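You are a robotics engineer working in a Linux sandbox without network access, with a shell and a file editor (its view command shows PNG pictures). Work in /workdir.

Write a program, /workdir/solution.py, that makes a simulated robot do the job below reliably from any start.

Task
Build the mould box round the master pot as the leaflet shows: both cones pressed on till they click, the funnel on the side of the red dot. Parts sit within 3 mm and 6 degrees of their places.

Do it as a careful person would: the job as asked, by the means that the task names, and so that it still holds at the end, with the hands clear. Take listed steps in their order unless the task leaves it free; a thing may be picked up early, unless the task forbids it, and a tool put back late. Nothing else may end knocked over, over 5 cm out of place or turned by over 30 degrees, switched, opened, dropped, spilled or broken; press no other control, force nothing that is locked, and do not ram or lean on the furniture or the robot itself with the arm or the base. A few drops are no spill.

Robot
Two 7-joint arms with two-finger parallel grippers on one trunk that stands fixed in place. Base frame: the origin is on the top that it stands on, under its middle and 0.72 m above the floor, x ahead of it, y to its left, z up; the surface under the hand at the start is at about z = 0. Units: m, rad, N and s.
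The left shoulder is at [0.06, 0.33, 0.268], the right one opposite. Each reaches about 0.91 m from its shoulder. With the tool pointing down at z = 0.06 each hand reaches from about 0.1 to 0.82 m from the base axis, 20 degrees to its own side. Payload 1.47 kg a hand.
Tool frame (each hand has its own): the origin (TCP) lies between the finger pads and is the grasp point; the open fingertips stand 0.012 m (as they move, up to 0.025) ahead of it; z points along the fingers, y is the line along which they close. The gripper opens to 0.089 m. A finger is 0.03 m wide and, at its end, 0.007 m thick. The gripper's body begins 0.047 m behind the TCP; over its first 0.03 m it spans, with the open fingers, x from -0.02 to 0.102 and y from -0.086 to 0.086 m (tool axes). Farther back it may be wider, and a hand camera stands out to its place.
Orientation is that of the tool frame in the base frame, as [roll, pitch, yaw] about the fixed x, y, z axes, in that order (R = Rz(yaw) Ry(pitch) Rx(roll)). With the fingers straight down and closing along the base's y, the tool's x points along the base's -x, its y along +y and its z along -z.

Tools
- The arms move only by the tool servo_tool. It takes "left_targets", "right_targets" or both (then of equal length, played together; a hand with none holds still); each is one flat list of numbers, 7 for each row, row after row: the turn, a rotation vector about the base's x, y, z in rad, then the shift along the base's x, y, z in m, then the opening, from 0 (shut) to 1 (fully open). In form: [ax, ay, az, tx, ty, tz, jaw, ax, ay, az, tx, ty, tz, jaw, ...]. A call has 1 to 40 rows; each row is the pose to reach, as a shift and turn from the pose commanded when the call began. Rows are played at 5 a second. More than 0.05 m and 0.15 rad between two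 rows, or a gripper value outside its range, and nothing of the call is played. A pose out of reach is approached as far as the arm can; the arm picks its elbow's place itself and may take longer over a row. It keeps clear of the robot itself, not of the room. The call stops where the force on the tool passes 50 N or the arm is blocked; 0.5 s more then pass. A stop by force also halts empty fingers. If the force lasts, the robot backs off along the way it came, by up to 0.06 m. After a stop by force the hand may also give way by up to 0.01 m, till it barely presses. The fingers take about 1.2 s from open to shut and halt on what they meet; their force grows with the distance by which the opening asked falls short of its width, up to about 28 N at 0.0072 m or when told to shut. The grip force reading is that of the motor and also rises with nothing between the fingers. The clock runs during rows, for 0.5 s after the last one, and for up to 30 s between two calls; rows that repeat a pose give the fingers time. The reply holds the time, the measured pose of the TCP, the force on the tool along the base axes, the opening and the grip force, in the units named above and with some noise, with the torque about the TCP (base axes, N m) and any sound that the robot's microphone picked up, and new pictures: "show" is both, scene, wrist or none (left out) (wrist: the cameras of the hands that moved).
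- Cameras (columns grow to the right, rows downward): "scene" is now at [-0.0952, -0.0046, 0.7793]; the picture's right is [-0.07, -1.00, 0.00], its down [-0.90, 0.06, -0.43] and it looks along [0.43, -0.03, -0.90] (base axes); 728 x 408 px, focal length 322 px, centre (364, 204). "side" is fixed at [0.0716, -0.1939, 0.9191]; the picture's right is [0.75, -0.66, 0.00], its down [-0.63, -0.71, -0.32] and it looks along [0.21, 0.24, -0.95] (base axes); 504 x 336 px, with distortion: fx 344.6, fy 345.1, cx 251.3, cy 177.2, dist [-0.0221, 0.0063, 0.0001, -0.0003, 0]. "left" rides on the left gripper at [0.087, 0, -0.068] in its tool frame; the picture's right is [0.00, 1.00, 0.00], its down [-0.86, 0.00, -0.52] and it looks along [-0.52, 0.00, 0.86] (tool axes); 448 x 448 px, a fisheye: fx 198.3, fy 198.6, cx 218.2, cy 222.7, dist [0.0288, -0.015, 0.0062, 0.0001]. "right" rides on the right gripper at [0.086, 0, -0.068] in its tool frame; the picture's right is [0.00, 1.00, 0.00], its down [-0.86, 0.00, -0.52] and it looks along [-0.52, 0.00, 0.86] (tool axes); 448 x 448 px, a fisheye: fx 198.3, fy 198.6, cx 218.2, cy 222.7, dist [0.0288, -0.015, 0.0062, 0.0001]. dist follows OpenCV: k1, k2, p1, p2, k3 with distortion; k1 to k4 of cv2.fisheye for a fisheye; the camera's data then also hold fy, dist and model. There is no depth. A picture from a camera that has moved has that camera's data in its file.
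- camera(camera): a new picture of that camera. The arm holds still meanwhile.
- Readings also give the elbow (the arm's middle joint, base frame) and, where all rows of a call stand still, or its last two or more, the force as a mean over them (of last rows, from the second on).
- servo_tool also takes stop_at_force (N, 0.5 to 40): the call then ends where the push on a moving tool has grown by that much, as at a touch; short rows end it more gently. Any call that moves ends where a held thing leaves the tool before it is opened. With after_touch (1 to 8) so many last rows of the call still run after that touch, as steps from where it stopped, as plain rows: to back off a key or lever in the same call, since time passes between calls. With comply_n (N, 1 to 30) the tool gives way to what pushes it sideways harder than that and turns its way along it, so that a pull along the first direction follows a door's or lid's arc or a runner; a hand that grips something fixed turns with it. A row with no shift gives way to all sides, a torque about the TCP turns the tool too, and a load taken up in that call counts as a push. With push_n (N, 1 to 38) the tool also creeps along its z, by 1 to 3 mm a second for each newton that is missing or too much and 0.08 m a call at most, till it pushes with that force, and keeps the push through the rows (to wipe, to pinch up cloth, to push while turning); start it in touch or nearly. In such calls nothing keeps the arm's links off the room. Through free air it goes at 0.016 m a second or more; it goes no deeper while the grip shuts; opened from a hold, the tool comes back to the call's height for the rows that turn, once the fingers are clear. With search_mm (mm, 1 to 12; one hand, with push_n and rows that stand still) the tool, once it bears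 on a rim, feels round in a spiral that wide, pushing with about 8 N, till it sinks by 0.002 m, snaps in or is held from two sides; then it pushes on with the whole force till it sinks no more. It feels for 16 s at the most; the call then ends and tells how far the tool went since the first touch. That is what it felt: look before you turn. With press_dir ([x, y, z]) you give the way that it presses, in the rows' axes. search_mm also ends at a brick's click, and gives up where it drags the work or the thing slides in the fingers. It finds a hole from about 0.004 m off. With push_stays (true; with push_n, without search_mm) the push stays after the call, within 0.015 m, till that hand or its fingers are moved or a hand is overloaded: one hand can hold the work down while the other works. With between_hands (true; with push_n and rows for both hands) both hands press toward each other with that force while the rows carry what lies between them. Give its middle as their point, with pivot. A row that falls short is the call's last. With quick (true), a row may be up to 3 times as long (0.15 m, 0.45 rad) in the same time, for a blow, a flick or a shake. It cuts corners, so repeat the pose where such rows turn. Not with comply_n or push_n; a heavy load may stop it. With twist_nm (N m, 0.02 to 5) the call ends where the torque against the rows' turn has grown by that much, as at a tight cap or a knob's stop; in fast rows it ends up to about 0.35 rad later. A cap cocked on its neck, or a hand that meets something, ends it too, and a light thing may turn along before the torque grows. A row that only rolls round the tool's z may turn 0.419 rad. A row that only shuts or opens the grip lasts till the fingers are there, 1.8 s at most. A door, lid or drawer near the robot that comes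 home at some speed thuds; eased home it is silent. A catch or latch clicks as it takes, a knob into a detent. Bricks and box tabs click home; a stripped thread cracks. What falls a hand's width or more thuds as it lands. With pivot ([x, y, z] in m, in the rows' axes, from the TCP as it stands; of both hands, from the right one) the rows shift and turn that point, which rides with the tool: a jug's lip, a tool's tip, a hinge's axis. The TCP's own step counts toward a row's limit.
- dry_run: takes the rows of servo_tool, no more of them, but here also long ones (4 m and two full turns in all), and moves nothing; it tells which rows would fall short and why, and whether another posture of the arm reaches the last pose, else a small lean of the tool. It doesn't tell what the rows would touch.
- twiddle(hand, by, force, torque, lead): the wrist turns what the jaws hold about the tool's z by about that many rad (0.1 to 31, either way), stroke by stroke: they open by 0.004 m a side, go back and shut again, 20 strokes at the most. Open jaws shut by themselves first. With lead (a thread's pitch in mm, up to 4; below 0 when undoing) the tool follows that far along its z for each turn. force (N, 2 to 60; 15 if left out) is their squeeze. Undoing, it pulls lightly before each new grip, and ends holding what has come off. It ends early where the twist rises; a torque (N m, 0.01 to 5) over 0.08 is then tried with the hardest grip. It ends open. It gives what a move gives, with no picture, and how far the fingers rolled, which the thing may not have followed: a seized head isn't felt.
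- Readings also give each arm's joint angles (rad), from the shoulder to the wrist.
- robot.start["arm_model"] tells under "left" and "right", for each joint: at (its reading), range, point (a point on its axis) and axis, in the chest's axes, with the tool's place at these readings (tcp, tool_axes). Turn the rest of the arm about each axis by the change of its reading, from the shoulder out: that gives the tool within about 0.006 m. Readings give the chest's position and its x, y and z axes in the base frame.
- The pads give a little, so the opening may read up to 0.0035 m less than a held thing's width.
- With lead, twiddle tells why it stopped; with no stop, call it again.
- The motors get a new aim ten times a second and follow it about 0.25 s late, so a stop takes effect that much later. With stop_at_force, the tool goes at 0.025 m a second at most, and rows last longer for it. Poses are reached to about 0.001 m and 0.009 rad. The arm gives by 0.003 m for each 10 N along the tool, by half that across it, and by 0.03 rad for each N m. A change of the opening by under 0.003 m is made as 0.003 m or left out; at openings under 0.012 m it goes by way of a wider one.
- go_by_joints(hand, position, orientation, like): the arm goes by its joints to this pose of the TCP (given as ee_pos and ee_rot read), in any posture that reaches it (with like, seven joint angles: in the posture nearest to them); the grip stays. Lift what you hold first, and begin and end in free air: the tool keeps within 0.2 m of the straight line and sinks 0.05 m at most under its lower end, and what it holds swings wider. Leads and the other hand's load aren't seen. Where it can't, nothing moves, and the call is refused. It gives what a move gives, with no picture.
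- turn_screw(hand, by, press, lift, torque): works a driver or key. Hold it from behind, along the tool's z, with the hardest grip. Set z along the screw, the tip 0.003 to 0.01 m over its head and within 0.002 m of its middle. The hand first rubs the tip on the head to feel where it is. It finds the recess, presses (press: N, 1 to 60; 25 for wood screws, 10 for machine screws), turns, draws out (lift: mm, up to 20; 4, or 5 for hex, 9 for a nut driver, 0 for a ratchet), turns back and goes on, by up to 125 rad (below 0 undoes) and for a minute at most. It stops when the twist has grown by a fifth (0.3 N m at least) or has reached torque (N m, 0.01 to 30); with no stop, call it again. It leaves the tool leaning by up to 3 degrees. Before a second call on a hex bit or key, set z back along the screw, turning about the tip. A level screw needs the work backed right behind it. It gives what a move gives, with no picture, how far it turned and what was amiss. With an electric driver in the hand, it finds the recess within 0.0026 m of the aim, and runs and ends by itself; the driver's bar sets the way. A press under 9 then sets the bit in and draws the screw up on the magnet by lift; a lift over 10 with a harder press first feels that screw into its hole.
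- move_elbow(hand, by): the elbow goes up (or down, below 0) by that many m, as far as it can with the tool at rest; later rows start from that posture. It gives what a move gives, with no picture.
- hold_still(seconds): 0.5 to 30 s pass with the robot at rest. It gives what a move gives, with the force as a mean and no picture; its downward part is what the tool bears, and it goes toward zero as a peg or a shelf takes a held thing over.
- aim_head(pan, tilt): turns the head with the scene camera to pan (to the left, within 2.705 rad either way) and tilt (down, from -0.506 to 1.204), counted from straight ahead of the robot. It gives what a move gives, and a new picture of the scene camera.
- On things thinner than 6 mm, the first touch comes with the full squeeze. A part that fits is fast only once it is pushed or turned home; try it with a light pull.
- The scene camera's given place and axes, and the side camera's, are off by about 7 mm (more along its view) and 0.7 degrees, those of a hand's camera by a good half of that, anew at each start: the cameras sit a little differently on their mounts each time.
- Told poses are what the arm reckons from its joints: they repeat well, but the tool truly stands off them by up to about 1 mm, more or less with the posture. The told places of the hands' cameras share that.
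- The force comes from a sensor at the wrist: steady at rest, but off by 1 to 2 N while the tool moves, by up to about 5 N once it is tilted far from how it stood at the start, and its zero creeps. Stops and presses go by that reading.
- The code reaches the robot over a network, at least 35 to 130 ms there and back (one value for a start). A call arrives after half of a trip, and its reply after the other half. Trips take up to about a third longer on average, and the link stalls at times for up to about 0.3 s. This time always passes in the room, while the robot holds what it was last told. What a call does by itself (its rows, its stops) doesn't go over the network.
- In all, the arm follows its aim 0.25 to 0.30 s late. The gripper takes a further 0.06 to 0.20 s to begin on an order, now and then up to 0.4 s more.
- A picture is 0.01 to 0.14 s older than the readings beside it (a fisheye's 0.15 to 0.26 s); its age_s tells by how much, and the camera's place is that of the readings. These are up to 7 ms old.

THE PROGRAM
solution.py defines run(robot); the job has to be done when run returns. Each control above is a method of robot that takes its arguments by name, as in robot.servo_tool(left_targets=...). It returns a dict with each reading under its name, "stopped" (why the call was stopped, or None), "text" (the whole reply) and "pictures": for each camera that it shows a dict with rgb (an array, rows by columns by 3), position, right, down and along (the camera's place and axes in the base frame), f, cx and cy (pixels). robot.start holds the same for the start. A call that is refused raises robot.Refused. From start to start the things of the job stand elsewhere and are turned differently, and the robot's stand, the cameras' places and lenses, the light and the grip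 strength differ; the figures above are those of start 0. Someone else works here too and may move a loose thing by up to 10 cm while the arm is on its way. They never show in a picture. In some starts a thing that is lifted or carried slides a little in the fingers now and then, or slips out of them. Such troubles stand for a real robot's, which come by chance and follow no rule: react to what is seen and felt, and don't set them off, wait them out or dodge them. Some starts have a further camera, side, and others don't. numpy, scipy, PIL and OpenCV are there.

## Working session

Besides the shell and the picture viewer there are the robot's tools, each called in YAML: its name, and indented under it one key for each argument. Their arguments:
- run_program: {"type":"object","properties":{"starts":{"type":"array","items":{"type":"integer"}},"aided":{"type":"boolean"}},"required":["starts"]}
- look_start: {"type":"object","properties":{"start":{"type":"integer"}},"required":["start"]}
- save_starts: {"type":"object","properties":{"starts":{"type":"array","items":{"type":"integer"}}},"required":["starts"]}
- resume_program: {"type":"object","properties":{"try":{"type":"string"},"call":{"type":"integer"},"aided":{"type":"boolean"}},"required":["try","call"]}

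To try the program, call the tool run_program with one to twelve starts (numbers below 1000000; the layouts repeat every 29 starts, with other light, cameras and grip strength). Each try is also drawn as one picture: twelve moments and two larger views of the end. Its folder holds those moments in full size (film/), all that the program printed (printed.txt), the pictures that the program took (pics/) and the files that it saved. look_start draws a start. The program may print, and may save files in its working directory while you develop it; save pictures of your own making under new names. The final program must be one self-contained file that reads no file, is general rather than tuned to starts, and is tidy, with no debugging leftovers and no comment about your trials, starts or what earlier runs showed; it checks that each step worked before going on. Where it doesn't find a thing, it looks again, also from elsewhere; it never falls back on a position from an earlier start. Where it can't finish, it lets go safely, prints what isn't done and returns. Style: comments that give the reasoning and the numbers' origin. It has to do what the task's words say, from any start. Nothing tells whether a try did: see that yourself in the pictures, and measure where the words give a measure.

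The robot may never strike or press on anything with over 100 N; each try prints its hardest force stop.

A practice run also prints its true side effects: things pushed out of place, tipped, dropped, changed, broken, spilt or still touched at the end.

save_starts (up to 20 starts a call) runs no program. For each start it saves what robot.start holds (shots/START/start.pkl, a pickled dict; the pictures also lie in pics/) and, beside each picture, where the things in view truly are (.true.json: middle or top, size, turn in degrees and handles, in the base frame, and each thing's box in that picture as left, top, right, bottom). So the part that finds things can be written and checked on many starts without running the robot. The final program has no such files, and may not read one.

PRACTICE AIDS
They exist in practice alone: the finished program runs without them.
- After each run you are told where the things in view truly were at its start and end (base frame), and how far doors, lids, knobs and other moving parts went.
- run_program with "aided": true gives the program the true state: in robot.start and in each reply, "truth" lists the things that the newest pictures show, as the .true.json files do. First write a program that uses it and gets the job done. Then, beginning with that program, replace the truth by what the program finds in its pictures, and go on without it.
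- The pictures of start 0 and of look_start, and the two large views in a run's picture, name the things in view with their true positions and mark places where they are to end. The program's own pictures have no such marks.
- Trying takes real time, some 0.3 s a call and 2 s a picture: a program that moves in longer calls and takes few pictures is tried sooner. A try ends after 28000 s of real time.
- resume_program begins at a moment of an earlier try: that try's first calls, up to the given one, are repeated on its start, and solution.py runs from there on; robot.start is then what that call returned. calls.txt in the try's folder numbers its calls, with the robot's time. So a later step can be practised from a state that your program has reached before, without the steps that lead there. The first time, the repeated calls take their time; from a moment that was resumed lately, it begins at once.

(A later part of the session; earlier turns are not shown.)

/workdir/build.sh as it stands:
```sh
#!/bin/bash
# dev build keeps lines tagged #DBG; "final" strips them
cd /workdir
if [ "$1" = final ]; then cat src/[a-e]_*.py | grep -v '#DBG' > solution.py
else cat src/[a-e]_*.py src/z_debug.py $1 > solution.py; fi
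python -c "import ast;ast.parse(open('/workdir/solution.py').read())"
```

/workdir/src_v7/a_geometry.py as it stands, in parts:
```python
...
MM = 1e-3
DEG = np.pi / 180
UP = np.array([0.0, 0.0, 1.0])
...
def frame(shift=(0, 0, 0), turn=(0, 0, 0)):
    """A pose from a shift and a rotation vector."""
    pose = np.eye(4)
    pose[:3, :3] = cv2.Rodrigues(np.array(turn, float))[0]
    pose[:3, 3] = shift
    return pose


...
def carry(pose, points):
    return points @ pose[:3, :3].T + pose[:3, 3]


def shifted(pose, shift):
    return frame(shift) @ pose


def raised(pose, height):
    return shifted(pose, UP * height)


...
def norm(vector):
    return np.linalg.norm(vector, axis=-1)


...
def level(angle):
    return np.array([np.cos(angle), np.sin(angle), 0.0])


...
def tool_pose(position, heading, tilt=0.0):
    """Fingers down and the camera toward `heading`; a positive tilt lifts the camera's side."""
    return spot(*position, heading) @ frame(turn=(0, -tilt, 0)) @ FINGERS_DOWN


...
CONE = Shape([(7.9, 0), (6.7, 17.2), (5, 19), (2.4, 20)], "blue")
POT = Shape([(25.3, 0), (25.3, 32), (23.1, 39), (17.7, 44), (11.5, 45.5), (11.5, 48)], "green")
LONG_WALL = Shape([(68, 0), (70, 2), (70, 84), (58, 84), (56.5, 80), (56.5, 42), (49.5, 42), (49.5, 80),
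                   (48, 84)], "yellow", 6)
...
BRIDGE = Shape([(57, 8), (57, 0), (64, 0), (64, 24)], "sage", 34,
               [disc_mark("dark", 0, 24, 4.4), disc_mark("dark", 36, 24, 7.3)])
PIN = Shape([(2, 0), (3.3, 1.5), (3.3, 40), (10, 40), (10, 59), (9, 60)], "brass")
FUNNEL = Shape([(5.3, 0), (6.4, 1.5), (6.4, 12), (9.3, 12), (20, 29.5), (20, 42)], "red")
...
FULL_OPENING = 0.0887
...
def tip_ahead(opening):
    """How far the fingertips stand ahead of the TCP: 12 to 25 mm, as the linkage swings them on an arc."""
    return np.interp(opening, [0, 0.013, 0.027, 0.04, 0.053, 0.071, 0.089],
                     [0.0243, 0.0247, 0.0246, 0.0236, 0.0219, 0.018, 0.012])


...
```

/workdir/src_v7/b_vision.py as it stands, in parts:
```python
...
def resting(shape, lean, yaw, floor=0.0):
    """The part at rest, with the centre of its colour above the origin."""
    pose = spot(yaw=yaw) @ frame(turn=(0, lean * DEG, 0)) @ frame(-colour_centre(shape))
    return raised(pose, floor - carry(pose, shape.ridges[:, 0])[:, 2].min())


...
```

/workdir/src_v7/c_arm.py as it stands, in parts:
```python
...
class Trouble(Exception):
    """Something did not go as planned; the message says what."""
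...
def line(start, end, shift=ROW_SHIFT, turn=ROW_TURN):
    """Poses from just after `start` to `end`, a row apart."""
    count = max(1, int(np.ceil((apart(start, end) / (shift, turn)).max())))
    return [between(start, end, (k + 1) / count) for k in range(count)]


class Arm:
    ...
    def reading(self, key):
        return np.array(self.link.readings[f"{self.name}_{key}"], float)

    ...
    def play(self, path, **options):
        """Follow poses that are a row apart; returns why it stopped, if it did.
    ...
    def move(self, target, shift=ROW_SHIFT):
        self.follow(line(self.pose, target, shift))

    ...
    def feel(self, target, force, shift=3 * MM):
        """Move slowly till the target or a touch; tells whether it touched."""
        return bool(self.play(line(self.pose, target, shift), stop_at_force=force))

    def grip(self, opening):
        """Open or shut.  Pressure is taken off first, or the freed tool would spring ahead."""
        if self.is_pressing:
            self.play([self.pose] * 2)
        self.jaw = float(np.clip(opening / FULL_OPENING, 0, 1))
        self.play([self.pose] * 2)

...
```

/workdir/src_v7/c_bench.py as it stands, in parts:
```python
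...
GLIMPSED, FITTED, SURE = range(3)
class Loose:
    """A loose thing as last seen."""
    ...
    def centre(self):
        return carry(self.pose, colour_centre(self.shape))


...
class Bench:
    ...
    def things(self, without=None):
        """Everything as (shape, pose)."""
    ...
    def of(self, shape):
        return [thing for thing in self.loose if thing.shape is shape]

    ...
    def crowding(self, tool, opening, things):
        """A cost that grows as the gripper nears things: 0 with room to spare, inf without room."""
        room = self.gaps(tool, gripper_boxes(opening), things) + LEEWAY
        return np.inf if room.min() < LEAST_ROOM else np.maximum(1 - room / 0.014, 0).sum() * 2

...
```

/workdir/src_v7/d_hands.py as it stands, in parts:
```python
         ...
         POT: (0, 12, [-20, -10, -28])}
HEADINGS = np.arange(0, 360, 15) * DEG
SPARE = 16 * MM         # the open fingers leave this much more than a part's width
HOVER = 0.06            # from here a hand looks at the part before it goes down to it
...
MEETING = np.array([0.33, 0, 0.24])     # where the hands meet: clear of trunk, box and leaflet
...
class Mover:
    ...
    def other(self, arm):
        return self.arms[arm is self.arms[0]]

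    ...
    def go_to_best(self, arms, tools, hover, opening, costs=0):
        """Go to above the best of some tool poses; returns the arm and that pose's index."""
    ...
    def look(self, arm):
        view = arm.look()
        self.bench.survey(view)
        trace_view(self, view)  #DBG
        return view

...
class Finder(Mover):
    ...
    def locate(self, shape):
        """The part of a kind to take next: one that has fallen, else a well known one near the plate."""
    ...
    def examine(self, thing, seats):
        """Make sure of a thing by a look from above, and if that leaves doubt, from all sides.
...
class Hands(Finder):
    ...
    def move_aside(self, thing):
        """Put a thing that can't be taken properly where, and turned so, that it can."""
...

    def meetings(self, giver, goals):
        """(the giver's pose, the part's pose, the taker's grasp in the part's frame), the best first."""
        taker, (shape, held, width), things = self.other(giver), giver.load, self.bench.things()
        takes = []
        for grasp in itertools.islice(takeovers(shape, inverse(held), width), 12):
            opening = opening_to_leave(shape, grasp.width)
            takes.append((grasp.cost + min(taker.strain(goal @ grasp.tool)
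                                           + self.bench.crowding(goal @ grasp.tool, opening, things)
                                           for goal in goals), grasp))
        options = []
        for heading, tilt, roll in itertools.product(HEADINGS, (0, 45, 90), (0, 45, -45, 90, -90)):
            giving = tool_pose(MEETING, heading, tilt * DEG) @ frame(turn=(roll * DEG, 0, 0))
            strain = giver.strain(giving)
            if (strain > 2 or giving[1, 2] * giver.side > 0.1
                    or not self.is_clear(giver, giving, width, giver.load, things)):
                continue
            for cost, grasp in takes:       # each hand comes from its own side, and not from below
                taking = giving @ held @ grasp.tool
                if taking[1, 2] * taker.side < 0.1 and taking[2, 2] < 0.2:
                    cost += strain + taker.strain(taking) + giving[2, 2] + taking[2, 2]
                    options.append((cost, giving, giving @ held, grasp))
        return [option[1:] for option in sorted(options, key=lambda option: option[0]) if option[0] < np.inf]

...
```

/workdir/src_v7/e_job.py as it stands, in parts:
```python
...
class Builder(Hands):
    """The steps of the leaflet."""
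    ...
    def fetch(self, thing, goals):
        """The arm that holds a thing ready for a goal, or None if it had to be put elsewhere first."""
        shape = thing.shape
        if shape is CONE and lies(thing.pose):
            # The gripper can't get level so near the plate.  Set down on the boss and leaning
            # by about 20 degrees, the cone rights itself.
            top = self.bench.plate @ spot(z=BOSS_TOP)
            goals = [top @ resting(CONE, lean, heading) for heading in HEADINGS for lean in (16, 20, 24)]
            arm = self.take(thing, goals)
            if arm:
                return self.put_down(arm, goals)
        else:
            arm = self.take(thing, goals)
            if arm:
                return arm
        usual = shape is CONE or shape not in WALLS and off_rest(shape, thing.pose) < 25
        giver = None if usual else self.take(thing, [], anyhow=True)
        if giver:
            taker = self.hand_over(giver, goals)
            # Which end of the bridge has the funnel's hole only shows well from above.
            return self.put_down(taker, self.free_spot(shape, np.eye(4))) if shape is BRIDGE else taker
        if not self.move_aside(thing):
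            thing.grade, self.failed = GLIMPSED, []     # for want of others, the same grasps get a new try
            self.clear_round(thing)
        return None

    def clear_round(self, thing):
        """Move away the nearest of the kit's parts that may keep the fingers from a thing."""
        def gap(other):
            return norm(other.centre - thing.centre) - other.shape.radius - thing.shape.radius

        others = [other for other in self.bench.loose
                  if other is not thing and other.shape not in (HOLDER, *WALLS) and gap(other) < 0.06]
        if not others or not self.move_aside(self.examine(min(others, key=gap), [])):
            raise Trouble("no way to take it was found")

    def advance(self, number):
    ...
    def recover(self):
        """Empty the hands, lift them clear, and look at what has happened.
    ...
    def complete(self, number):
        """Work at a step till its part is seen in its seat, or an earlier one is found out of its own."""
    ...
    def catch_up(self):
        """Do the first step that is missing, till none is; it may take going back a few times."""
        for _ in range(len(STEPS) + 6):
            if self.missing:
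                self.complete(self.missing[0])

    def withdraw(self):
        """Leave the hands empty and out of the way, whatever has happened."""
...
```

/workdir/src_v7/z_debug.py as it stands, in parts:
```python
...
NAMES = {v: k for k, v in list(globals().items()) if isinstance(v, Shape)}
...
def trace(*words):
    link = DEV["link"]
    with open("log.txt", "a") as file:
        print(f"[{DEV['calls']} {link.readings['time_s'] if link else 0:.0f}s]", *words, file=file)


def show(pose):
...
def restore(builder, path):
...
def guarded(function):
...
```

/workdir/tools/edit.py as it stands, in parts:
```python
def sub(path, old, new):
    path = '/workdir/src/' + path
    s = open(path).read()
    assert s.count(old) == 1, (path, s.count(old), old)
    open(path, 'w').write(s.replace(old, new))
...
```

```bash
cd /workdir && cat tools/edit.py && python3 - <<'E'
from tools.edit import *
sub('d_hands.py','''    def meetings(self, giver, goals):
''','''    def way_out(self, thing):
        """The level shift of 5 cm that takes a thing most clear of all that reaches above its underside, or None."""
        skin = carry(thing.pose, thing.shape.skin)
        points = np.vstack([carry(place, other.skin) for other, place in self.bench.things(without=thing)])
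        tree = cKDTree(points[points[:, 2] > skin[:, 2].min() + 3 * MM])

        def room(shift):
            return sum(tree.query(skin + share * shift)[0].min() for share in (0.25, 0.5, 1))

        best = max((0.05 * level(heading) for heading in HEADINGS),
                   key=lambda shift: room(shift) - 0.2 * norm(thing.centre + shift - MEETING))
        return best if room(best) > room(0) + 0.01 else None

    def drag(self, thing):
        """Lay the shut fingertips lightly on a thing that can't be taken, and draw it out into the open."""
        shift, others = self.way_out(thing), self.bench.things(without=thing)
        if shift is None:
            raise Trouble("no way to take it was found")
        skin = carry(thing.pose, thing.shape.skin)
        top = skin[skin[:, 2] > skin[:, 2].max() - MM]
        middle, tools, costs = top.mean(0), [], []
        # The middle of its top will do best, else a place halfway from there to the leading edge.
        points = [top[norm(top - middle - share * top[(top @ shift).argmax()] + share * middle).argmin()]
                  for share in (0, 0.5)]
        for point, heading, (tilt, pad) in itertools.product(points, HEADINGS, FINGERTIPS):
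            tools.append(tool_pose(point + UP * 3 * MM, heading, tilt * DEG) @ frame((-pad * MM, 0, -tip_ahead(0))))
            costs.append(40 * norm(point - middle) + tilt / 30 + abs(pad) / 15
                         + self.bench.crowding(shifted(tools[-1], shift), 0, others))
        arm, k = self.go_to_best(self.arms, tools, 0.04, 0, costs)
        trace("DRAG", arm.name, show(tools[k]), np.round(shift * 1000))  #DBG
        thing.grade, self.handled = GLIMPSED, thing.shape
        self.bench.tumbled.add(thing.shape)
        arm.feel(raised(tools[k], -8 * MM), 2, MM)
        trace("   touch", np.round((arm.pose - tools[k])[:3, 3] * 1000, 1), arm.reading("force"))  #DBG
        arm.play(line(arm.pose, shifted(arm.pose, shift), 5 * MM), push_n=4, press_dir=[0, 0, -1])
        trace("   dragged", np.round((arm.pose - tools[k])[:3, 3] * 1000, 1), arm.reading("force"))  #DBG
        arm.aim = None
        arm.move(raised(arm.pose, HOVER))
        arm.grip(FULL_OPENING)
        thing.pose = shifted(thing.pose, shift)
        self.look(arm)

    def meetings(self, giver, goals):
''')
sub('d_hands.py','''HEADINGS = np.arange''','''# For dragging: the tool's tilt, and the place on the fingertips (mm along their x) that touches.
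FINGERTIPS = [(0, 0), (0, 10), (0, -10), (30, -15), (55, -15)]
HEADINGS = np.arange''')
sub('e_job.py','''            thing.grade, self.failed = GLIMPSED, []     # for want of others, the same grasps get a new try
            self.clear_round(thing)
        return None
''','''            thing.grade, self.failed = GLIMPSED, []     # for want of others, the same grasps get a new try
            if not self.clear_round(thing):
                self.drag(thing)
        return None
''')
sub('e_job.py','''        """Move away the nearest of the kit's parts that may keep the fingers from a thing."""''','''        """Move away the nearest of the kit's parts that may keep the fingers from a thing; tells if it did."""''')
sub('e_job.py','''        if not others or not self.move_aside(self.examine(min(others, key=gap), [])):
            raise Trouble("no way to take it was found")
''','''        return bool(others) and self.move_aside(self.examine(min(others, key=gap), []))
''')
E
cat exp/w1.py | head -30; sed -n 1,167p src/z_debug.py; sed -n 455,470p runs/052_start147/calls.txt | cut -c1-200
```

```text
def sub(path, old, new):
    path = '/workdir/src/' + path
    s = open(path).read()
    assert s.count(old) == 1, (path, s.count(old), old)
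    open(path, 'w').write(s.replace(old, new))
def span(path, first, last, new):
    path = '/workdir/src/' + path
    s = open(path).read()
    assert s.count(first) == 1, (path, s.count(first), first)
    a = s.index(first); b = s.index(last, a) if last else len(s)
    open(path, 'w').write(s[:a] + new + s[b:])
def run(robot):
    b = Builder(robot)
    restore(b, "/workdir/runs/048_start133/state_built4.pkl")
    step = STEPS[4]
    goals = [b.bench.plate @ s for s in step.seats]
    thing = b.examine(b.locate(step.shape), goals)
    arm = b.take(thing, goals)
    entry = step.entry
    goal = b.bring(arm, goals, entry + 16 * MM)
    arm.feel(raised(b.sight(arm, goal), entry + 4 * MM), 3, 5 * MM)
    tool = b.sight(arm, goal)
    middle = goal[:3, 3]
    for along, across, yaw in [(0, 0, 0), (1, 0, 0), (2, 0, 0), (-1, 0, 0), (-2, 0, 0), (0, .7, 0), (0, -.7, 0), (0, 1.4, 0), (0, -1.4, 0),
                               (0, 0, 8), (0, 0, -8), (0, 0, 16), (0, 0, -16), (0, 0, 0)]:
        aim = shifted(tool, along * MM * np.cross(tool[:3, 1], UP) + across * MM * tool[:3, 1])
        aim = turned(aim, UP * yaw * 1e-3, middle)
        arm.settle(raised(aim, entry + 3 * MM))
        err = (arm.pose - aim)[:2, 3] * 1000, turn_between(aim, arm.pose) * 1000
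        f0, t0 = arm.reading("force"), arm.reading("ft_torque")
        arm.feel(raised(aim, 2 * MM), 3, 1 * MM)
        f, t = arm.reading("force") - f0, arm.reading("ft_torque") - t0
        trace("TRY", along, across, yaw, "err", np.round(err[0], 1), np.round(err[1]), "end", np.round((arm.pose - aim)[:3, 3] * 1000, 1), "F", np.round(f, 1), "T", np.round(t, 3), "r", np.round(np.array([-t[1], t[0]]) / max(f[2], .5) * 1000))
        arm.move(raised(aim, entry + 4 * MM), 0.01)
    b.sight(arm, goal)
run = guarded(run)


# =========================================================================== development only
import os, pickle, time
NAMES = {v: k for k, v in list(globals().items()) if isinstance(v, Shape)}
DEV = dict(calls=0, truth={}, tiles=[], t0=time.time(), link=None, sheet=0)
TRUE_NAMES = {"register cone": CONE, "master pot": POT, "weight pin": PIN, "small funnel": FUNNEL,
              "pouring bridge": BRIDGE, "long wall": LONG_WALL, "short wall": SHORT_WALL}
np.set_printoptions(suppress=True, linewidth=200)


def trace(*words):
    link = DEV["link"]
    with open("log.txt", "a") as file:
        print(f"[{DEV['calls']} {link.readings['time_s'] if link else 0:.0f}s]", *words, file=file)


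def show(pose):
    if pose is None:
        return "None"
    if pose[2, 2] < 0.3 and abs(pose[2, 1]) < 0.3:
        return f"{np.round(pose[:3, 3] * 1000).astype(int)} h{wrap(azimuth(pose[:3, 1]) + np.pi / 2) / DEG:.0f} t{np.arctan2(pose[2, 0], -pose[2, 2]) / DEG:.0f}"
    if abs(pose[2, 1]) >= 0.3:
        return f"{np.round(pose[:3, 3] * 1000).astype(int)} x{np.round(pose[:3, 0], 2)} z{np.round(pose[:3, 2], 2)}"
    return f"{np.round(pose[:3, 3] * 1000, 1)} yaw{azimuth(pose[:3, 0]) / DEG:.1f} lean{lean_of(pose) / DEG:.1f}"


def trace_call(link, control, arguments, reply):
    DEV["link"] = link
    DEV["calls"] += 1
    if control == "dry_run" and "every row" not in reply["text"]:
        trace("   dry:", reply["text"][:150])
    if control != "dry_run":
        watch_forearm(link, reply)
    if "truth" in reply and reply.get("pictures"):
        DEV["truth"] = reply["truth"]
    extra = {k: v for k, v in reply.items() if not k.startswith(("left_", "right_")) and k not in
             ("stopped", "text", "time_s", "pictures", "chest position", "chest axes", "head pan, tilt", "truth", "taken")}
    extra = {k: v for k, v in extra.items() if "allow a turn" not in k and "stopped in row" not in k and " so far" not in k}
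    if control in ("servo_tool", "go_by_joints", "move_elbow") and (extra or (reply["stopped"] and "as much as was asked" not in reply["stopped"])):
        trace("   reply:", reply["stopped"], extra)


def watch_forearm(link, reply):
    builder = DEV.get("builder")
    if not builder or "left_joint angles" not in reply:
        return
    things = [thing for thing in builder.bench.things() if thing[0] is not COLUMN]
    for arm in builder.arms:
        _, bend, roll = arm.wrist_joints
        forearm = arm.pose @ spot(z=-WRIST_BEHIND, yaw=roll) @ frame((-WRIST_LINK, 0, 0), (0, bend, 0))
        gap = builder.bench.gaps(forearm, FOREARM_BOXES, things)
        if gap.min() < AMPLE:
            trace("   FOREARM", arm.name, np.round(gap * 1000), np.round(forearm[:3, 3] * 1000), arm.reading("joint angles"))


def true_of(shape, point):
    truth = DEV["truth"]
    things = truth.get("things", []) if isinstance(truth, dict) else truth
    things = [t for t in things if TRUE_NAMES.get(t["name"]) is shape]
    return min(things, key=lambda t: norm(t["centre"] - point), default=None)


def trace_view(hands, view):
    words = []
    for thing in hands.bench.loose:
        if thing.shape in WALLS and thing.grade == SURE and lean_of(thing.pose) < 0.05:
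            continue
        middle = carry(thing.pose, thing.shape.middle)
        true = true_of(thing.shape, middle)
        error = f" e{np.round((middle - true['centre']) * 1000).astype(int)}" if true and thing.grade else ""
        yaw = azimuth(thing.pose[:3, 2 if lies(thing.pose) else 0]) / DEG
        words.append(f"{NAMES[thing.shape]}{np.round(middle[:2] * 1000).astype(int)} l{lean_of(thing.pose) / DEG:.0f} y{yaw:.0f} g{thing.grade}{error}")
    trace("map", " | ".join(w for w in words if w not in DEV.get("words", ())), "; all:", "".join(sorted(w[0] for w in words)))
    DEV["words"] = words


def trace_fit(name, fit):
    trace(f"   fit {name}: x {np.round(fit.x * 1000, 1)} swell {fit.swell:.1f} merit {fit.merit:.2f} n {fit.count}")
    things = fit.layout(fit.x)
    if name in ("sure", "plate"):
        return
    for view in {id(m[0]): m[0] for m in fit.matches}.values():
        image = np.clip(view.rgb, 0, 255).astype(np.uint8)[..., ::-1]
        matches = [m for m in fit.matches if m[0] is view]
        model = np.vstack([view.pixels(carry(things[m[1]][1], m[2])) for m in matches])
        low = np.maximum(model.min(0) - 22, 0).astype(int)
        high = np.minimum(model.max(0) + 22, view.size).astype(int)
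        if (high <= low).any():
            continue
        scale = 330 / max(high - low)
        image = cv2.resize(image[low[1]:high[1], low[0]:high[0]], None, fx=scale, fy=scale, interpolation=cv2.INTER_CUBIC)
        found = np.vstack([m[3][m[5]] for m in matches])
        for points, colour in ((found, (0, 255, 0)), (model, (255, 0, 255))):
            for point in np.round((points - low + 0.5) * scale - 0.5).astype(int):
                cv2.circle(image, tuple(int(v) for v in point), 1 if scale > 3 else 0, colour, -1)
        tile = np.zeros((332, 332, 3), np.uint8)
        tile[:image.shape[0], :image.shape[1]] = image
        cv2.putText(tile, f"{DEV['calls']} {name} {fit.merit:.2f}", (3, 15), 0, 0.5, (0, 255, 255), 1)
        cv2.imwrite(f"fit_{DEV['calls']:04d}_{len(DEV['tiles']):03d}_{name}.jpg", tile, [1, 92])
        DEV["tiles"].append(name)


class _Saver(pickle.Pickler):
    def persistent_id(self, thing):
        return NAMES[thing] if isinstance(thing, Shape) else None


class _Loader(pickle.Unpickler):
    def persistent_load(self, name):
        return globals()[name]


def checkpoint(builder, name):
    bench, DEV["builder"] = builder.bench, builder
    state = dict(bench={k: v for k, v in vars(bench).items() if k != "loose"}, loose=[vars(t) for t in bench.loose],
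                 arms=[{k: v for k, v in vars(arm).items() if k not in ("link", "load")} for arm in builder.arms], calls=DEV["calls"])
    with open(f"state_{name}.pkl", "wb") as file:
        _Saver(file).dump(state)
    trace(f"CHECKPOINT {name} real {time.time() - DEV['t0']:.0f}s")


def restore(builder, path):
    state = _Loader(open(path, "rb")).load()
    vars(builder.bench).update(state["bench"])
    builder.bench.loose = [Loose(**t) for t in state["loose"]]
    for arm, values in zip(builder.arms, state["arms"]):
        vars(arm).update(values)
    DEV["calls"], DEV["link"], DEV["builder"] = state["calls"], builder.link, builder


def guarded(function):
    import traceback, collections
    spent = collections.Counter()

    class Timed:
        def __init__(self, robot):
            self.robot = robot

        def __getattr__(self, name):
            thing = getattr(self.robot, name)
            if name in ("start", "Refused"):
                return thing

            def call(**arguments):
                t = time.time()
                try:
                    return thing(**arguments)
                finally:
                    spent[name] += time.time() - t
                    spent["n_" + name] += 1
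            return call

    def run(robot):
        try:
            function(Timed(robot))
            print(f"finished, real {time.time() - DEV['t0']:.0f}s")
        except Exception:
            trace("CRASH", traceback.format_exc())
            print(''.join(traceback.format_exc().splitlines(True)[-4:]))
        trace("SPENT", {k: round(v) for k, v in spent.items()}, f"cpu {time.process_time():.0f} real {time.time() - DEV['t0']:.0f}")
    return run


def trace_look(arm):
    with open("looks.pkl", "ab") as file:
        _Saver(file).dump(dict(calls=DEV["calls"] + 1, name=arm.name, tool=arm.pose, mount=arm.mount, opening=arm.opening, load=arm.load and tuple(arm.load)))
455 581.2 s servo_tool
456 582.1 s servo_tool
457 584.5 s servo_tool
458 585.8 s servo_tool
459 587.1 s servo_tool
460 588.0 s servo_tool
461 588.8 s servo_tool
462 589.0 s camera
463 591.8 s dry_run
464 592.0 s dry_run
465 598.3 s servo_tool
466 600.4 s servo_tool
467 601.3 s servo_tool
468 601.4 s camera
469 602.4 s servo_tool
470 605.5 s servo_tool
```

```bash
cd /workdir && cat > exp/d1.py <<'E'
def run(robot):
    b = Builder(robot)
    restore(b, "/workdir/runs/052_start147/state_built8.pkl")
    for arm in b.arms:
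        arm.aim = None
        arm.jaw = 1.0
    b.bench.loose = [t for t in b.bench.loose if t.shape is not PIN]
    b.bench.loose.append(Loose(PIN, frame((0.3145, -0.017, 0.076), (np.pi, 0, 0)), SURE))
    try:
        b.catch_up()
    except Trouble as t:
        print("stopped", t)
    b.withdraw()
    print(b.missing)
run = guarded(run)
E
./build.sh exp/d1.py
```

```text
(no output)
```

resume_program:
  try: "052_start147"
  call: 522
  aided: true

```text
start 147: the program ran to its end; ended at 874 s after 110 calls; force stops 0; side effects: none; picture: runs/053_start147/film.png
truly, at the start (base frame, m): master pot middle [0.425, -0.204, 0.024], turned -12.0 degrees; long wall middle [0.207, 0.265, 0.046], turned -90.0 degrees; short wall middle [0.317, 0.265, 0.046], turned -90.0 degrees; long wall middle [0.262, 0.265, 0.046], turned -90.0 degrees; short wall middle [0.372, 0.265, 0.046], turned -90.0 degrees; pouring bridge middle [0.142, -0.195, 0.012], turned -127.0 degrees; weight pin middle [0.396, -0.11, 0.01], turned 91.0 degrees; small funnel middle [0.183, 0.017, 0.021], turned -52.0 degrees; register cone middle [0.217, -0.074, 0.007], turned -37.0 degrees; register cone middle [0.147, 0.123, 0.007], turned -149.0 degrees; mould box leaflet middle [0.574, 0.092, 0.128], turned -87.0 degrees
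truly, at the end (base frame, m): master pot middle [0.286, 0.051, 0.04], turned 27.0 degrees; long wall middle [0.243, 0.05, 0.046], turned -90.0 degrees; short wall middle [0.287, 0.103, 0.046], turned 0.0 degrees; long wall middle [0.331, 0.051, 0.046], turned -90.0 degrees; short wall middle [0.287, -0.003, 0.046], turned -180.0 degrees; pouring bridge middle [0.288, 0.051, 0.084], turned -90.0 degrees; weight pin middle [0.288, 0.05, 0.094], turned -164.0 degrees; small funnel middle [0.287, 0.016, 0.104], turned -112.0 degrees; register cone middle [0.314, 0.014, 0.026], turned -61.0 degrees; register cone middle [0.26, 0.086, 0.026], turned -49.0 degrees; spiral plate middle [0.246, -0.848, 0.013], turned -100.0 degrees
[]
finished, real 684s
```

```bash
cd /workdir && head -50 runs/053_start147/log.txt | cut -c1-220
```

```text
[462 670s] ===== the weight pin
[462 670s]    0 picks
[462 670s] no plan: refused 0
[462 670s]    0 picks
[462 670s] no plan: refused 0
[462 670s]    0 picks
[462 670s] no plan: refused 0
[464 705s] DRAG left [314 -27 103] h-90 t0 [-25. -43.   0.]
[466 715s]    touch [ 0.8 -0.3 -3.1] [-0.2  0.2  0.8]
[467 718s]    dragged [-24.8 -43.9 -10.6] [0.1 0.5 0.2]
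[471 722s]    fit sure: x [-0.2 -0.1 -0.  -0.   0.  -1.1] swell -0.6 merit 0.74 n 42
[471 722s]    fit sure: x [ 0.   0.   0.   0.   0.  -0.1] swell 0.2 merit 0.90 n 76
[471 722s] map FUNNEL[182  17] l0 y-8 g1 e[-1  0  0] | PIN[ 316 -123] l90 y49 g1 e[ 1 -1  0] | HOLDER[ 263 -220] l0 y180 g2 ; all: FHP
[475 726s]    fit sure: x [-0.   0.  -0.   0.  -0.  -1.1] swell -0.7 merit 0.79 n 43
[475 726s] map FUNNEL[183  18] l0 y-4 g1 e[0 1 0] ; all: FHP
[487 743s]    tumbled: [0.72] [ 296 -145    9] h-131 t-90
[487 743s]    fit tumbled: x [ 0.3  0.3 -1.4 -0.4  0.4  0.4] swell -0.6 merit 0.87 n 171
[487 743s] map PIN[ 316 -122] l90 y49 g2 e[ 1  0 -1] ; all: FHP
[487 743s]    24 picks
[489 754s] park left [-0.36  -0.635  0.255  2.288  0.15   1.477 -0.166]
[493 761s] plan right pick [ 335 -100   28] h49 t-7 open 36 place [301  37 123] h135 t83 refused 0
[496 767s]    fit found: x [-1.7  0.  -0.   0.  -0.   0.2] swell -0.5 merit 0.94 n 42
[503 776s] gripped 19.5 of 20; off [-0.8 -0.2 -0.8] F [-1.  -0.1 -0.2]
[504 778s]    route vias 0 rows 25 top 0.195
[508 784s]    fit held: x [ 0.1  0.   0.1 -0.1 -4.3 -6.7  0. ] swell -1.1 merit 0.40 n 41
[508 784s]    fit plate: x [-0.1 -0.8 -0.4 -1.2 -1.7 -5.3] swell -0.1 merit 0.73 n 66
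[511 787s]    fit held: x [-0.4 -1.2  0.   0.1 -0.3  8.   0. ] swell -0.5 merit 0.47 n 29
[511 787s]    fit plate: x [-0.1 -0.7 -0.2 -2.  -2.2 -2. ] swell -0.1 merit 0.69 n 94
[515 794s] CAUGHT PIN [ 0.2 -0.2 30.4]
[518 796s]    fit held: x [-0.3 -0.9  0.1  0.1 -0.6  4.   0. ] swell -0.6 merit 0.48 n 29
[518 796s]    fit plate: x [ 0.4 -0.4 -0.  -2.3 -2.6 -1.1] swell -0.2 merit 0.68 n 95
[522 802s] CAUGHT PIN [ 1.6 -0.6 30.3]
[525 804s]    fit held: x [-0.4 -1.   0.1  0.1 -0.6  4.4  0. ] swell -0.6 merit 0.52 n 29
[525 804s]    fit plate: x [ 0.2 -0.4  0.2 -1.7 -3.5 -0.2] swell -0.2 merit 0.67 n 97
[530 814s] DEPTH PIN 3 N [-0.  -0.  -1.6]
[535 818s]    fit seated: x [ 0.3 -0.2 -0.3 -0.5  1.2  0. ] swell -0.6 merit 0.81 n 42
[535 818s]    foot [-0.3 -0.  -0.3 -0.3 -0.  -0.3] 1
[535 818s] CHECKPOINT built9 real 635s
[535 818s] ===== the funnel
[539 825s]    fit sure: x [ 0.   0.   0.  -0.   0.   2.6] swell -0.0 merit 0.90 n 60
[539 825s] map FUNNEL[183  17] l0 y-0 g2 e[0 0 0] ; all: FH
[539 825s]    90 picks
[541 825s] plan right pick [183  17  51] h165 t0 open 56 place [287  14 135] h120 t0 refused 0
[544 833s]    fit found: x [ 0.5 -0.2 -0.   0.   0.  -0. ] swell -0.0 merit 0.84 n 63
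[551 843s] gripped 39.8 of 40; off [-0.6  0.  -0.5] F [-0.5  0.  -0.1]
[552 844s]    route vias 0 rows 15 top 0.187
[556 849s]    fit held: x [ 0.2 -0.3  0.1 -0.9  8.5  0.1  0. ] swell -0.0 merit 0.73 n 79
[556 849s]    fit plate: x [-0.5 -0.3 -0.7 -4.4 -0.3 -0.1] swell -0.1 merit 0.66 n 381
[559 851s]    fit held: x [ 0.3 -0.2  0.1 -1.1 15.5  0.1  0. ] swell -0.0 merit 0.77 n 80
[559 851s]    fit plate: x [-0.9 -0.2 -0.1 -3.1  0.1  0.4] swell -0.1 merit 0.62 n 351
```

```bash
cd /workdir && grep -n "CHECKPOINT prepared" runs/052_start147/log.txt; grep -nE "slipped|tumbled:|CHECKPOINT" runs/048_start135/log.txt | head -12; cat > exp/d2.py <<'E'
def run(robot):
    b = Builder(robot)
    restore(b, "/workdir/runs/052_start147/state_prepared.pkl")
    for shape in (BRIDGE, PIN, FUNNEL, CONE, POT):
        try:
            thing = b.examine(b.locate(shape), [])
            before = thing.centre.copy()
            shift = b.way_out(thing)
            trace("WAY", NAMES[shape], shift, show(thing.pose))
            if shift is None:
                b.way_out = lambda thing: np.array([0.035, -0.035, 0])
            b.drag(thing)
            vars(b).pop("way_out", None)
            thing = b.examine(b.locate(shape), [])
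            trace("MOVED", NAMES[shape], np.round((thing.centre - before) * 1000), show(thing.pose))
        except Trouble as t:
            trace("TROUBLE", t)
            b.recover()
    b.withdraw()
run = guarded(run)
E
./build.sh exp/d2.py
```

```text
7:[34 62s] CHECKPOINT prepared real 65s
7:[34 60s] CHECKPOINT prepared real 69s
34:[91 133s] CHECKPOINT built1 real 161s
62:[153 227s] CHECKPOINT built2 real 266s
78:[187 272s] CHECKPOINT built3 real 322s
86:[202 293s] TROUBLE it slipped
89:[221 321s]    tumbled: [0.45 0.64 0.45 0.64 0.44 0.63] [288 207  20] x[0.39 0.92 0.  ] z[-0.92  0.39  0.  ]
90:[221 321s]    fit tumbled: x [  1.5  -0.8  -3.5  70.1 400.8  16.2] swell -0.3 merit 0.64 n 530
109:[260 386s]    tumbled: [0.08 0.09 0.09 0.09 0.07 0.07 0.07 0.09] [270 240 111] x[-0.1  -0.94 -0.32] z[-0.9   0.23 -0.38]
110:[260 386s]    fit tumbled: x [ -1.6  -0.    0.8 -80.3  32.4  -6.2] swell 0.4 merit 0.09 n 500
160:[340 480s]    tumbled: [0.09 0.09 0.04 0.05 0.13 0.11 0.13 0.13] [196 278  82] x[ 0.   -1.   -0.04] z[ 0.83 -0.02  0.55]
161:[340 480s]    fit tumbled: x [  -1.2    4.8   -5.9 -141.5  -88.    20.2] swell -0.1 merit 0.13 n 552
166:[364 521s]    tumbled: [0.35 0.5  0.11 0.08] [287 206  20] x[-0.41 -0.91  0.01] z[-0.91  0.41  0.01]
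```

resume_program:
  try: "052_start147"
  call: 34
  aided: true

```text
start 147: the program ran to its end; ended at 371 s after 155 calls; force stops 0; side effects: none; picture: runs/054_start147/film.png
truly, at the start (base frame, m): master pot middle [0.425, -0.204, 0.024], turned -12.0 degrees; long wall middle [0.207, 0.265, 0.046], turned -90.0 degrees; short wall middle [0.317, 0.265, 0.046], turned -90.0 degrees; long wall middle [0.262, 0.265, 0.046], turned -90.0 degrees; short wall middle [0.372, 0.265, 0.046], turned -90.0 degrees; pouring bridge middle [0.142, -0.195, 0.012], turned -127.0 degrees; weight pin middle [0.396, -0.11, 0.01], turned 91.0 degrees; small funnel middle [0.183, 0.017, 0.021], turned -52.0 degrees; register cone middle [0.217, -0.074, 0.007], turned -37.0 degrees; register cone middle [0.147, 0.123, 0.007], turned -149.0 degrees; mould box leaflet middle [0.574, 0.092, 0.128], turned -87.0 degrees
truly, at the end (base frame, m): master pot middle [0.432, -0.232, 0.024], turned -11.0 degrees; long wall middle [0.207, 0.265, 0.046], turned -90.0 degrees; short wall middle [0.317, 0.265, 0.046], turned -90.0 degrees; long wall middle [0.262, 0.265, 0.046], turned -90.0 degrees; short wall middle [0.372, 0.265, 0.046], turned -90.0 degrees; pouring bridge middle [0.107, -0.16, 0.012], turned -127.0 degrees; weight pin middle [0.408, -0.131, 0.01], turned 95.0 degrees; small funnel middle [0.112, 0.04, 0.014], turned -99.0 degrees; register cone middle [0.214, -0.077, 0.007], turned -116.0 degrees; register cone middle [0.147, 0.123, 0.007], turned -149.0 degrees; spiral plate middle [0.246, -0.848, 0.013], turned -100.0 degrees
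finished, real 289s
```

```bash
cd /workdir && grep -E "WAY|DRAG|touch|dragged|MOVED|TROUBLE|reply" runs/054_start147/log.txt | cut -c1-220; sed -n 84,108p runs/048_start135/log.txt | cut -c1-200
```

```text
[42 81s] WAY BRIDGE [-0.03535534  0.03535534  0.        ] [ 142.4 -195.6   -0. ] yaw-127.6 lean0.0
[44 84s] DRAG left [ 158 -164   51] h-90 t0 [-35.  35.   0.]
[46 95s]    touch [ 0.3 -0.6 -3.4] [0.  0.4 0.8]
[47 98s]    dragged [-35.5  34.1  -3.4] [ 0.1 -1.1  4.2]
[67 130s] MOVED BRIDGE [-35.  35.  -1.] [ 107.5 -160.9   -0.7] yaw-127.2 lean0.2
[76 156s] WAY PIN None [ 367 -110   10] h180 t-90
[78 159s] DRAG left [ 417 -110   47] h-120 t0 [ 35. -35.   0.]
[80 169s]    touch [ 0.3 -0.3 -3.9] [0.2 0.3 0.3]
[81 172s]    dragged [ 35.  -35.4  -7.2] [-0.2 -0.1  0.3]
[101 197s] MOVED PIN [ 12. -18.  -1.] [ 379 -134    9] h-174 t-90
[105 206s] WAY FUNNEL [-0.05  0.    0.  ] [183.3  16.5  -0. ] yaw2.2 lean0.0
[107 210s] DRAG left [183  17  69] h-120 t0 [-50.   0.   0.]
[109 221s]    touch [-0.5  0.2 -7.8] [0.  0.1 0.1]
[110 224s]    dragged [-50.2   0.1 -16.9] [ 1.2 -0.2  2.3]
[126 247s] MOVED FUNNEL [-76.  27. -11.] [125.   25.7   5.8] yaw134.7 lean65.5
[130 253s] WAY CONE [ 0.025      -0.04330127  0.        ] [209 -69   8] h142 t-85
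[132 257s] DRAG left [210 -69  43] h-165 t0 [ 25. -43.   0.]
[134 267s]    touch [ 0.3 -0.  -3.2] [-0.2  0.3  0.2]
[135 270s]    dragged [ 26.  -42.9 -14.6] [ 0.3 -0.1 -0.4]
[156 297s] MOVED CONE [-2. -2. -0.] [207 -71   8] h144 t-85
[156 297s] WAY POT [ 0.01294095 -0.04829629  0.        ] [ 425.5 -204.     0. ] yaw-2.2 lean0.0
[158 304s] DRAG left [ 423 -206   75] h-135 t0 [ 13. -48.   0.]
[160 314s]    touch [-0.3 -0.6 -3.8] [0.  0.5 1. ]
[161 317s]    dragged [ 14.4 -48.7  -0.6] [0.3 2.  6.4]
[186 357s] MOVED POT [  7. -28.  -1.] [ 432.3 -231.4   -0.5] yaw-62.0 lean0.7
[200 292s]    route vias 1 rows 38 top 0.200
[202 293s]    reply: stopped in row 5 (left hand): the held thing left the tool; the commanded pose is now the measured one {}
[202 293s] TROUBLE it slipped
[205 295s] map FUNNEL[136 168] l0 y10 g1 e[-1  1  0] | PIN[ 106 -110] l90 y-23 g1 e[ 1 -3  0] | LONG_WALL[260 260] l0 y-136 g0 ; all: BFHLP
[209 302s] map LONG_WALL[255 240] l0 y68 g0 | FUNNEL[137 166] l0 y16 g1 e[ 0 -1  0] | PIN[188 251] l90 y-147 g1 e[ 83 358   0] ; all: BFHLP
[221 321s]    tumbled: [0.45 0.64 0.45 0.64 0.44 0.63] [288 207  20] x[0.39 0.92 0.  ] z[-0.92  0.39  0.  ]
[221 321s]    fit tumbled: x [  1.5  -0.8  -3.5  70.1 400.8  16.2] swell -0.3 merit 0.64 n 530
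[221 321s] map LONG_WALL[249 223] l90 y157 g2 e[0 0 1] ; all: BFHLP
[221 321s]    0 picks
[221 321s] no plan: refused 0
[221 321s]    0 picks
[221 321s] no plan: refused 0
[221 321s]    0 picks
[221 321s] no plan: refused 0
[223 335s] park left [ 0.539 -0.67  -0.379  2.285 -0.227  1.494  0.253]
[229 349s] map LONG_WALL[249 223] l90 y157 g0 | FUNNEL[137 168] l0 y8 g1 e[0 1 0] ; all: BFHL
[229 349s] TROUBLE it is no longer where it was
[232 353s] map FUNNEL[137 167] l0 y19 g1 e[0 0 0] | PIN[ 117 -138] l90 y84 g0 ; all: BFHLP
[232 353s]    312 picks
[234 353s] plan right pick [207 255  86] h91 t20 open 22 place [331  42  86] h90 t20 refused 0
[237 362s]    fit found: x [ -0.5  -1.   -0.    0.5  -0.1 -29.7] swell -0.1 merit 0.22 n 100
[237 362s] TROUBLE it is not as it was
[240 364s] map LONG_WALL[205 314] l0 y-91 g0 | PIN[200 387] l90 y113 g1 e[ 95 494   0] ; all: BFHLLP
[244 368s] map BRIDGE[348 -65] l0 y47 g1 e[-1 -2  0] | FUNNEL[137 168] l0 y4 g1 e[0 1 0] ; all: BFHLLP
[248 371s] map FUNNEL[137 168] l0 y9 g1 e[0 1 0] ; all: BFHLLP
```

```bash
cd /workdir && sed -n 79,85p runs/048_start135/log.txt | cut -c1-200; cat > exp/d3.py <<'E'
FORCE_DRAG = True
def run(robot):
    b = Builder(robot)
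    restore(b, "/workdir/runs/048_start135/state_built3.pkl")
    for arm in b.arms:
        arm.aim = None
        arm.jaw = 1.0
    walls = b.bench.of(LONG_WALL)
    trace([show(w.pose) for w in walls])
    gone = min(walls, key=lambda w: norm(w.centre - b.bench.plate[:3, 3]))
    b.bench.loose.remove(gone)
    b.bench.loose.append(Loose(LONG_WALL, shifted(resting(LONG_WALL, 90, 0), (0.249, 0.223, 0.016))))
    b.bench.tumbled.add(LONG_WALL)
    try:
        if FORCE_DRAG:
            thing = b.examine(b.locate(LONG_WALL), [])
            before = thing.centre.copy()
            b.drag(thing)
            thing = b.examine(b.locate(LONG_WALL), [])
            trace("MOVED", np.round((thing.centre - before) * 1000), show(thing.pose))
        b.complete(3)
        b.complete(4)
    except Trouble as t:
        print("stopped", t)
    b.withdraw()
    print(b.missing)
run = guarded(run)
E
./build.sh exp/d3.py; grep -n "def resting" -A14 src/b_vision.py
```

```text
[187 272s] ===== the first long wall
[187 272s]    308 picks
[189 272s] plan left pick [262 281  86] h91 t20 open 22 place [331 133  86] h-90 t20 refused 0
[192 281s]    fit found: x [-0.4  1.1 -0.   6.4  0.  -5. ] swell -0.2 merit 0.65 n 95
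[199 290s] gripped 5.9 of 6; off [ 0.1  0.6 -0.4] F [-1.4  0.1  0. ]
[200 292s]    route vias 1 rows 38 top 0.200
[202 293s]    reply: stopped in row 5 (left hand): the held thing left the tool; the commanded pose is now the measured one {}
386:def resting(shape, lean, yaw, floor=0.0):
387-    """The part at rest, with the centre of its colour above the origin."""
388-    pose = spot(yaw=yaw) @ frame(turn=(0, lean * DEG, 0)) @ frame(-colour_centre(shape))
389-    return raised(pose, floor - carry(pose, shape.ridges[:, 0])[:, 2].min())
390-
391-
392-def off_rest(shape, pose):
393-    """By how many degrees a pose's lean differs from that of the nearest usual rest."""
394-    return min(abs(lean_of(pose) / DEG - rest) for rest in RESTS[shape])
395-
396-
397-def along_axis(point, axis):
398-    """The pose of a round part with its z along an axis, and the spin that `resting` would give it."""
399-    return spot(*point, azimuth(axis)) @ frame(turn=(0, np.arccos(np.clip(axis[2], -1, 1)), 0))
400-
```

resume_program:
  try: "048_start135"
  call: 221
  aided: true

```text
start 135: the program ran to its end; ended at 379 s after 25 calls; force stops 0; side effects: none; picture: runs/055_start135/film.png
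truly, at the start (base frame, m): master pot middle [0.097, 0.071, 0.024], turned -16.0 degrees; long wall middle [0.207, 0.315, 0.046], turned -90.0 degrees; short wall middle [0.317, 0.315, 0.046], turned -90.0 degrees; long wall middle [0.262, 0.315, 0.046], turned -90.0 degrees; short wall middle [0.372, 0.315, 0.046], turned -90.0 degrees; pouring bridge middle [0.393, -0.016, 0.012], turned 48.0 degrees; weight pin middle [0.105, -0.107, 0.01], turned 59.0 degrees; small funnel middle [0.137, 0.167, 0.021], turned -18.0 degrees; register cone middle [0.381, -0.136, 0.007], turned -36.0 degrees; register cone middle [0.283, -0.226, 0.007], turned -149.0 degrees; mould box leaflet middle [0.568, 0.131, 0.128], turned -91.0 degrees
truly, at the end (base frame, m): master pot middle [0.288, 0.1, 0.04], turned -49.0 degrees; long wall middle [0.202, 0.315, 0.046], turned -90.0 degrees; short wall middle [0.317, 0.315, 0.046], turned -90.0 degrees; long wall middle [0.249, 0.223, 0.019], turned -113.0 degrees; short wall middle [0.372, 0.315, 0.046], turned -90.0 degrees; pouring bridge middle [0.349, -0.063, 0.012], turned 48.0 degrees; weight pin middle [0.105, -0.107, 0.01], turned 59.0 degrees; small funnel middle [0.137, 0.167, 0.021], turned -18.0 degrees; register cone middle [0.314, 0.064, 0.026], turned -60.0 degrees; register cone middle [0.26, 0.136, 0.026], turned 129.0 degrees; spiral plate middle [0.246, -0.798, 0.013], turned -100.0 degrees
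stopped no way to take it was found
[3, 4, 5, 6, 7, 8, 9]
finished, real 297s
```

```bash
cd /workdir && cut -c1-220 runs/055_start135/log.txt | head -90
```

```text
[187 321s] ['[206.2 313.1   4. ] yaw-89.3 lean0.0', '[261.2 313.7   4. ] yaw-89.3 lean0.0']
[191 326s]    fit sure: x [ 2.3  0.3 -0.  -0.  -0.   2.2] swell -0.1 merit 0.36 n 23
[191 326s] map BRIDGE[349 -63] l0 y47 g1 e[0 0 0] | HOLDER[ 263 -168] l0 y-179 g1 | LONG_WALL[248 223] l0 y70 g0 | FUNNEL[137 165] l0 y-3 g1 e[ 0 -2  0] | PIN[208 251] l90 y144 g1 e[103 358   0] ; all: BFHLP
[193 333s] park left [ 0.34  -0.635 -0.243  2.293 -0.145  1.47   0.161]
[208 364s]    tumbled: [0.65 0.47 0.47 0.66] [287 206  20] x[-0.4  -0.92  0.  ] z[-0.92  0.4  -0.01]
[208 364s]    fit tumbled: x [  0.4  -2.1   1.2  53.9 277.7 -10.8] swell -0.3 merit 0.66 n 523
[208 364s] map LONG_WALL[249 223] l90 y156 g2 e[0 0 1] ; all: BFHLP
[211 376s] park right [-0.168 -0.613  0.122  2.29   0.068  1.468 -0.073]
[212 379s] SPENT {'dry_run': 5, 'n_dry_run': 6, 'servo_tool': 31, 'n_servo_tool': 12, 'camera': 3, 'n_camera': 4, 'go_by_joints': 5, 'n_go_by_joints': 3} cpu 5 real 297
```

```bash
cd /workdir && sed -i 's/^FORCE_DRAG = True/FORCE_DRAG = False/' exp/d3.py && ./build.sh exp/d3.py
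```

```text
(no output)
```

resume_program:
  try: "048_start135"
  call: 221
  aided: true

```text
start 135: the program ran to its end; ended at 487 s after 112 calls; force stops 0; side effects: none; picture: runs/056_start135/film.png
truly, at the start (base frame, m): master pot middle [0.097, 0.071, 0.024], turned -16.0 degrees; long wall middle [0.207, 0.315, 0.046], turned -90.0 degrees; short wall middle [0.317, 0.315, 0.046], turned -90.0 degrees; long wall middle [0.262, 0.315, 0.046], turned -90.0 degrees; short wall middle [0.372, 0.315, 0.046], turned -90.0 degrees; pouring bridge middle [0.393, -0.016, 0.012], turned 48.0 degrees; weight pin middle [0.105, -0.107, 0.01], turned 59.0 degrees; small funnel middle [0.137, 0.167, 0.021], turned -18.0 degrees; register cone middle [0.381, -0.136, 0.007], turned -36.0 degrees; register cone middle [0.283, -0.226, 0.007], turned -149.0 degrees; mould box leaflet middle [0.568, 0.131, 0.128], turned -91.0 degrees
truly, at the end (base frame, m): master pot middle [0.288, 0.1, 0.04], turned -49.0 degrees; long wall middle [0.243, 0.1, 0.046], turned -90.0 degrees; short wall middle [0.317, 0.315, 0.046], turned -90.0 degrees; long wall middle [0.331, 0.101, 0.046], turned 90.0 degrees; short wall middle [0.372, 0.315, 0.046], turned -90.0 degrees; pouring bridge middle [0.349, -0.063, 0.012], turned 48.0 degrees; weight pin middle [0.105, -0.107, 0.01], turned 59.0 degrees; small funnel middle [0.137, 0.167, 0.021], turned -18.0 degrees; register cone middle [0.314, 0.064, 0.026], turned -60.0 degrees; register cone middle [0.26, 0.136, 0.027], turned 132.0 degrees; spiral plate middle [0.246, -0.798, 0.013], turned -100.0 degrees
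[5, 6, 7, 8, 9]
finished, real 157s
```

```bash
cd /workdir && cut -c1-220 runs/056_start135/log.txt | head -90
```

```text
[187 321s] ['[206.2 313.1   4. ] yaw-89.3 lean0.0', '[261.2 313.7   4. ] yaw-89.3 lean0.0']
[187 321s] ===== the first long wall
[191 326s]    fit sure: x [ 2.3  0.2 -0.  -0.  -0.   2.5] swell -0.1 merit 0.33 n 23
[191 326s] map BRIDGE[349 -63] l0 y47 g1 e[0 0 0] | HOLDER[ 263 -168] l0 y-179 g1 | LONG_WALL[247 223] l0 y69 g0 | FUNNEL[137 165] l0 y-5 g1 e[ 0 -2  0] | PIN[208 250] l90 y144 g1 e[103 357   0] ; all: BFHLP
[193 333s] park left [ 0.321 -0.632 -0.229  2.288 -0.134  1.473  0.147]
[208 364s]    tumbled: [0.44 0.63 0.45 0.63] [287 206  20] x[-0.4  -0.92  0.01] z[-0.92  0.4  -0.  ]
[208 364s]    fit tumbled: x [ -0.9  -0.5   4.7   7.7 140.7   1.4] swell -0.4 merit 0.63 n 522
[208 364s] map LONG_WALL[248 223] l90 y156 g2 e[-1  0  1] ; all: BFHLP
[208 364s]    0 picks
[208 364s] no plan: refused 0
[208 364s]    44 picks
[209 364s] plan right pick [228 177  31] h66 t0 open 89 place None refused 0
[212 381s]    fit found: x [-0.6 -1.  -0.8 -3.6 -3.9  4.1] swell -0.5 merit 0.76 n 128
[219 390s] gripped 84.0 of 84; off [-0.3 -0.1  0.4] F [ 0.3 -0.3  0.4]
[220 391s]    reply: None {'heard': 'pop'}
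[220 391s]    route vias 0 rows 20 top 0.240
[224 400s] meeting [330   0 240] x[1. 0. 0.] z[ 0.    0.71 -0.71] [380  36 261] x[ 1. -0. -0.] z[-0.   -0.7  -0.71]
[229 406s]    fit handed: x [ 0.1 -0.1 -0.6  5.  -5.6 -7.2] swell -0.6 merit 0.60 n 240
[236 414s] gripped 5.9 of 6; off [ 0.4  0.1 -0. ] F [-1.   1.2  0.4]
[241 421s] park right [-0.115 -0.609  0.087  2.288  0.047  1.463 -0.044]
[242 424s]    route vias 0 rows 21 top 0.260
[246 430s]    fit SLID: x [-0.1 -0.3  0.   4.   3.3  0.8  4. ] swell 0.1 merit 0.60 n 77
[246 430s]    fit held: x [-0.1 -0.3  0.   4.   3.3  0.8  4. ] swell 0.1 merit 0.60 n 77
[246 430s]    fit plate: x [ 0.3 -0.4 -0.   1.1 -0.7  6. ] swell 0.0 merit 0.78 n 203
[249 432s]    fit held: x [ 0.  -0.   0.  -2.   2.9  0.4  0. ] swell -0.1 merit 0.56 n 77
[249 432s]    fit plate: x [ 0.5 -0.1 -0.1  1.5 -1.7  6.3] swell 0.0 merit 0.79 n 194
[253 437s] DEPTH LONG_WALL 3 N [-0.1  0.2  0.5]
[262 444s]    fit seated: x [-0.2  0.6  0.5 48.2  1.7  7.4] swell -0.3 merit 0.65 n 162
[262 444s]    foot [-0.2  0.1  0.6 -0.2  1.1  0.4] 2
[262 444s] CHECKPOINT built4 real 117s
[262 444s] ===== the second long wall
[262 444s]    312 picks
[264 444s] plan left pick [207 253  85] h-89 t-30 open 22 place [243  40  85] h-90 t-30 refused 0
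[267 449s]    fit found: x [-1.  -5.7  0.1 32.1  0.5 53.8] swell 0.5 merit 0.52 n 77
[274 458s] gripped 7.3 of 6; off [ 0.2 -0.4 -0.1] F [ 3.7  1.  -0.3]
[275 459s]    route vias 0 rows 10 top 0.151
[279 463s]    fit held: x [ 0.2 -1.1 -0.5  5.8  1.5  0.8 -0. ] swell -0.4 merit 0.59 n 72
[279 463s]    fit plate: x [-0.3 -0.4  0.1  2.3 -3.6  7.3] swell -0.2 merit 0.74 n 151
[282 465s]    fit held: x [-0.3 -1.4  0.8  2.3  0.9  3.   0. ] swell -0.4 merit 0.62 n 72
[282 465s]    fit plate: x [-0.6 -0.2 -0.1  1.8 -3.3  5.5] swell -0.2 merit 0.69 n 148
[286 469s] DEPTH LONG_WALL 3 N [-0.5 -0.6  9.1]
[287 471s] DEPTH LONG_WALL 10 N [ 0.3 -0.4 -0.5]
[296 478s]    fit seated: x [  0.5   0.2  -0.6 -41.5   2.6   4. ] swell -0.2 merit 0.67 n 132
[296 478s]    foot [ 0.5 -0.  -0.4  0.5  0.5 -0.7] 2
[296 478s] CHECKPOINT built5 real 151s
[298 484s] park left [-0.052 -0.609  0.038  2.292  0.023  1.463 -0.024]
[299 487s] SPENT {'dry_run': 9, 'n_dry_run': 16, 'servo_tool': 110, 'n_servo_tool': 75, 'camera': 13, 'n_camera': 16, 'go_by_joints': 14, 'n_go_by_joints': 5} cpu 11 real 157
```

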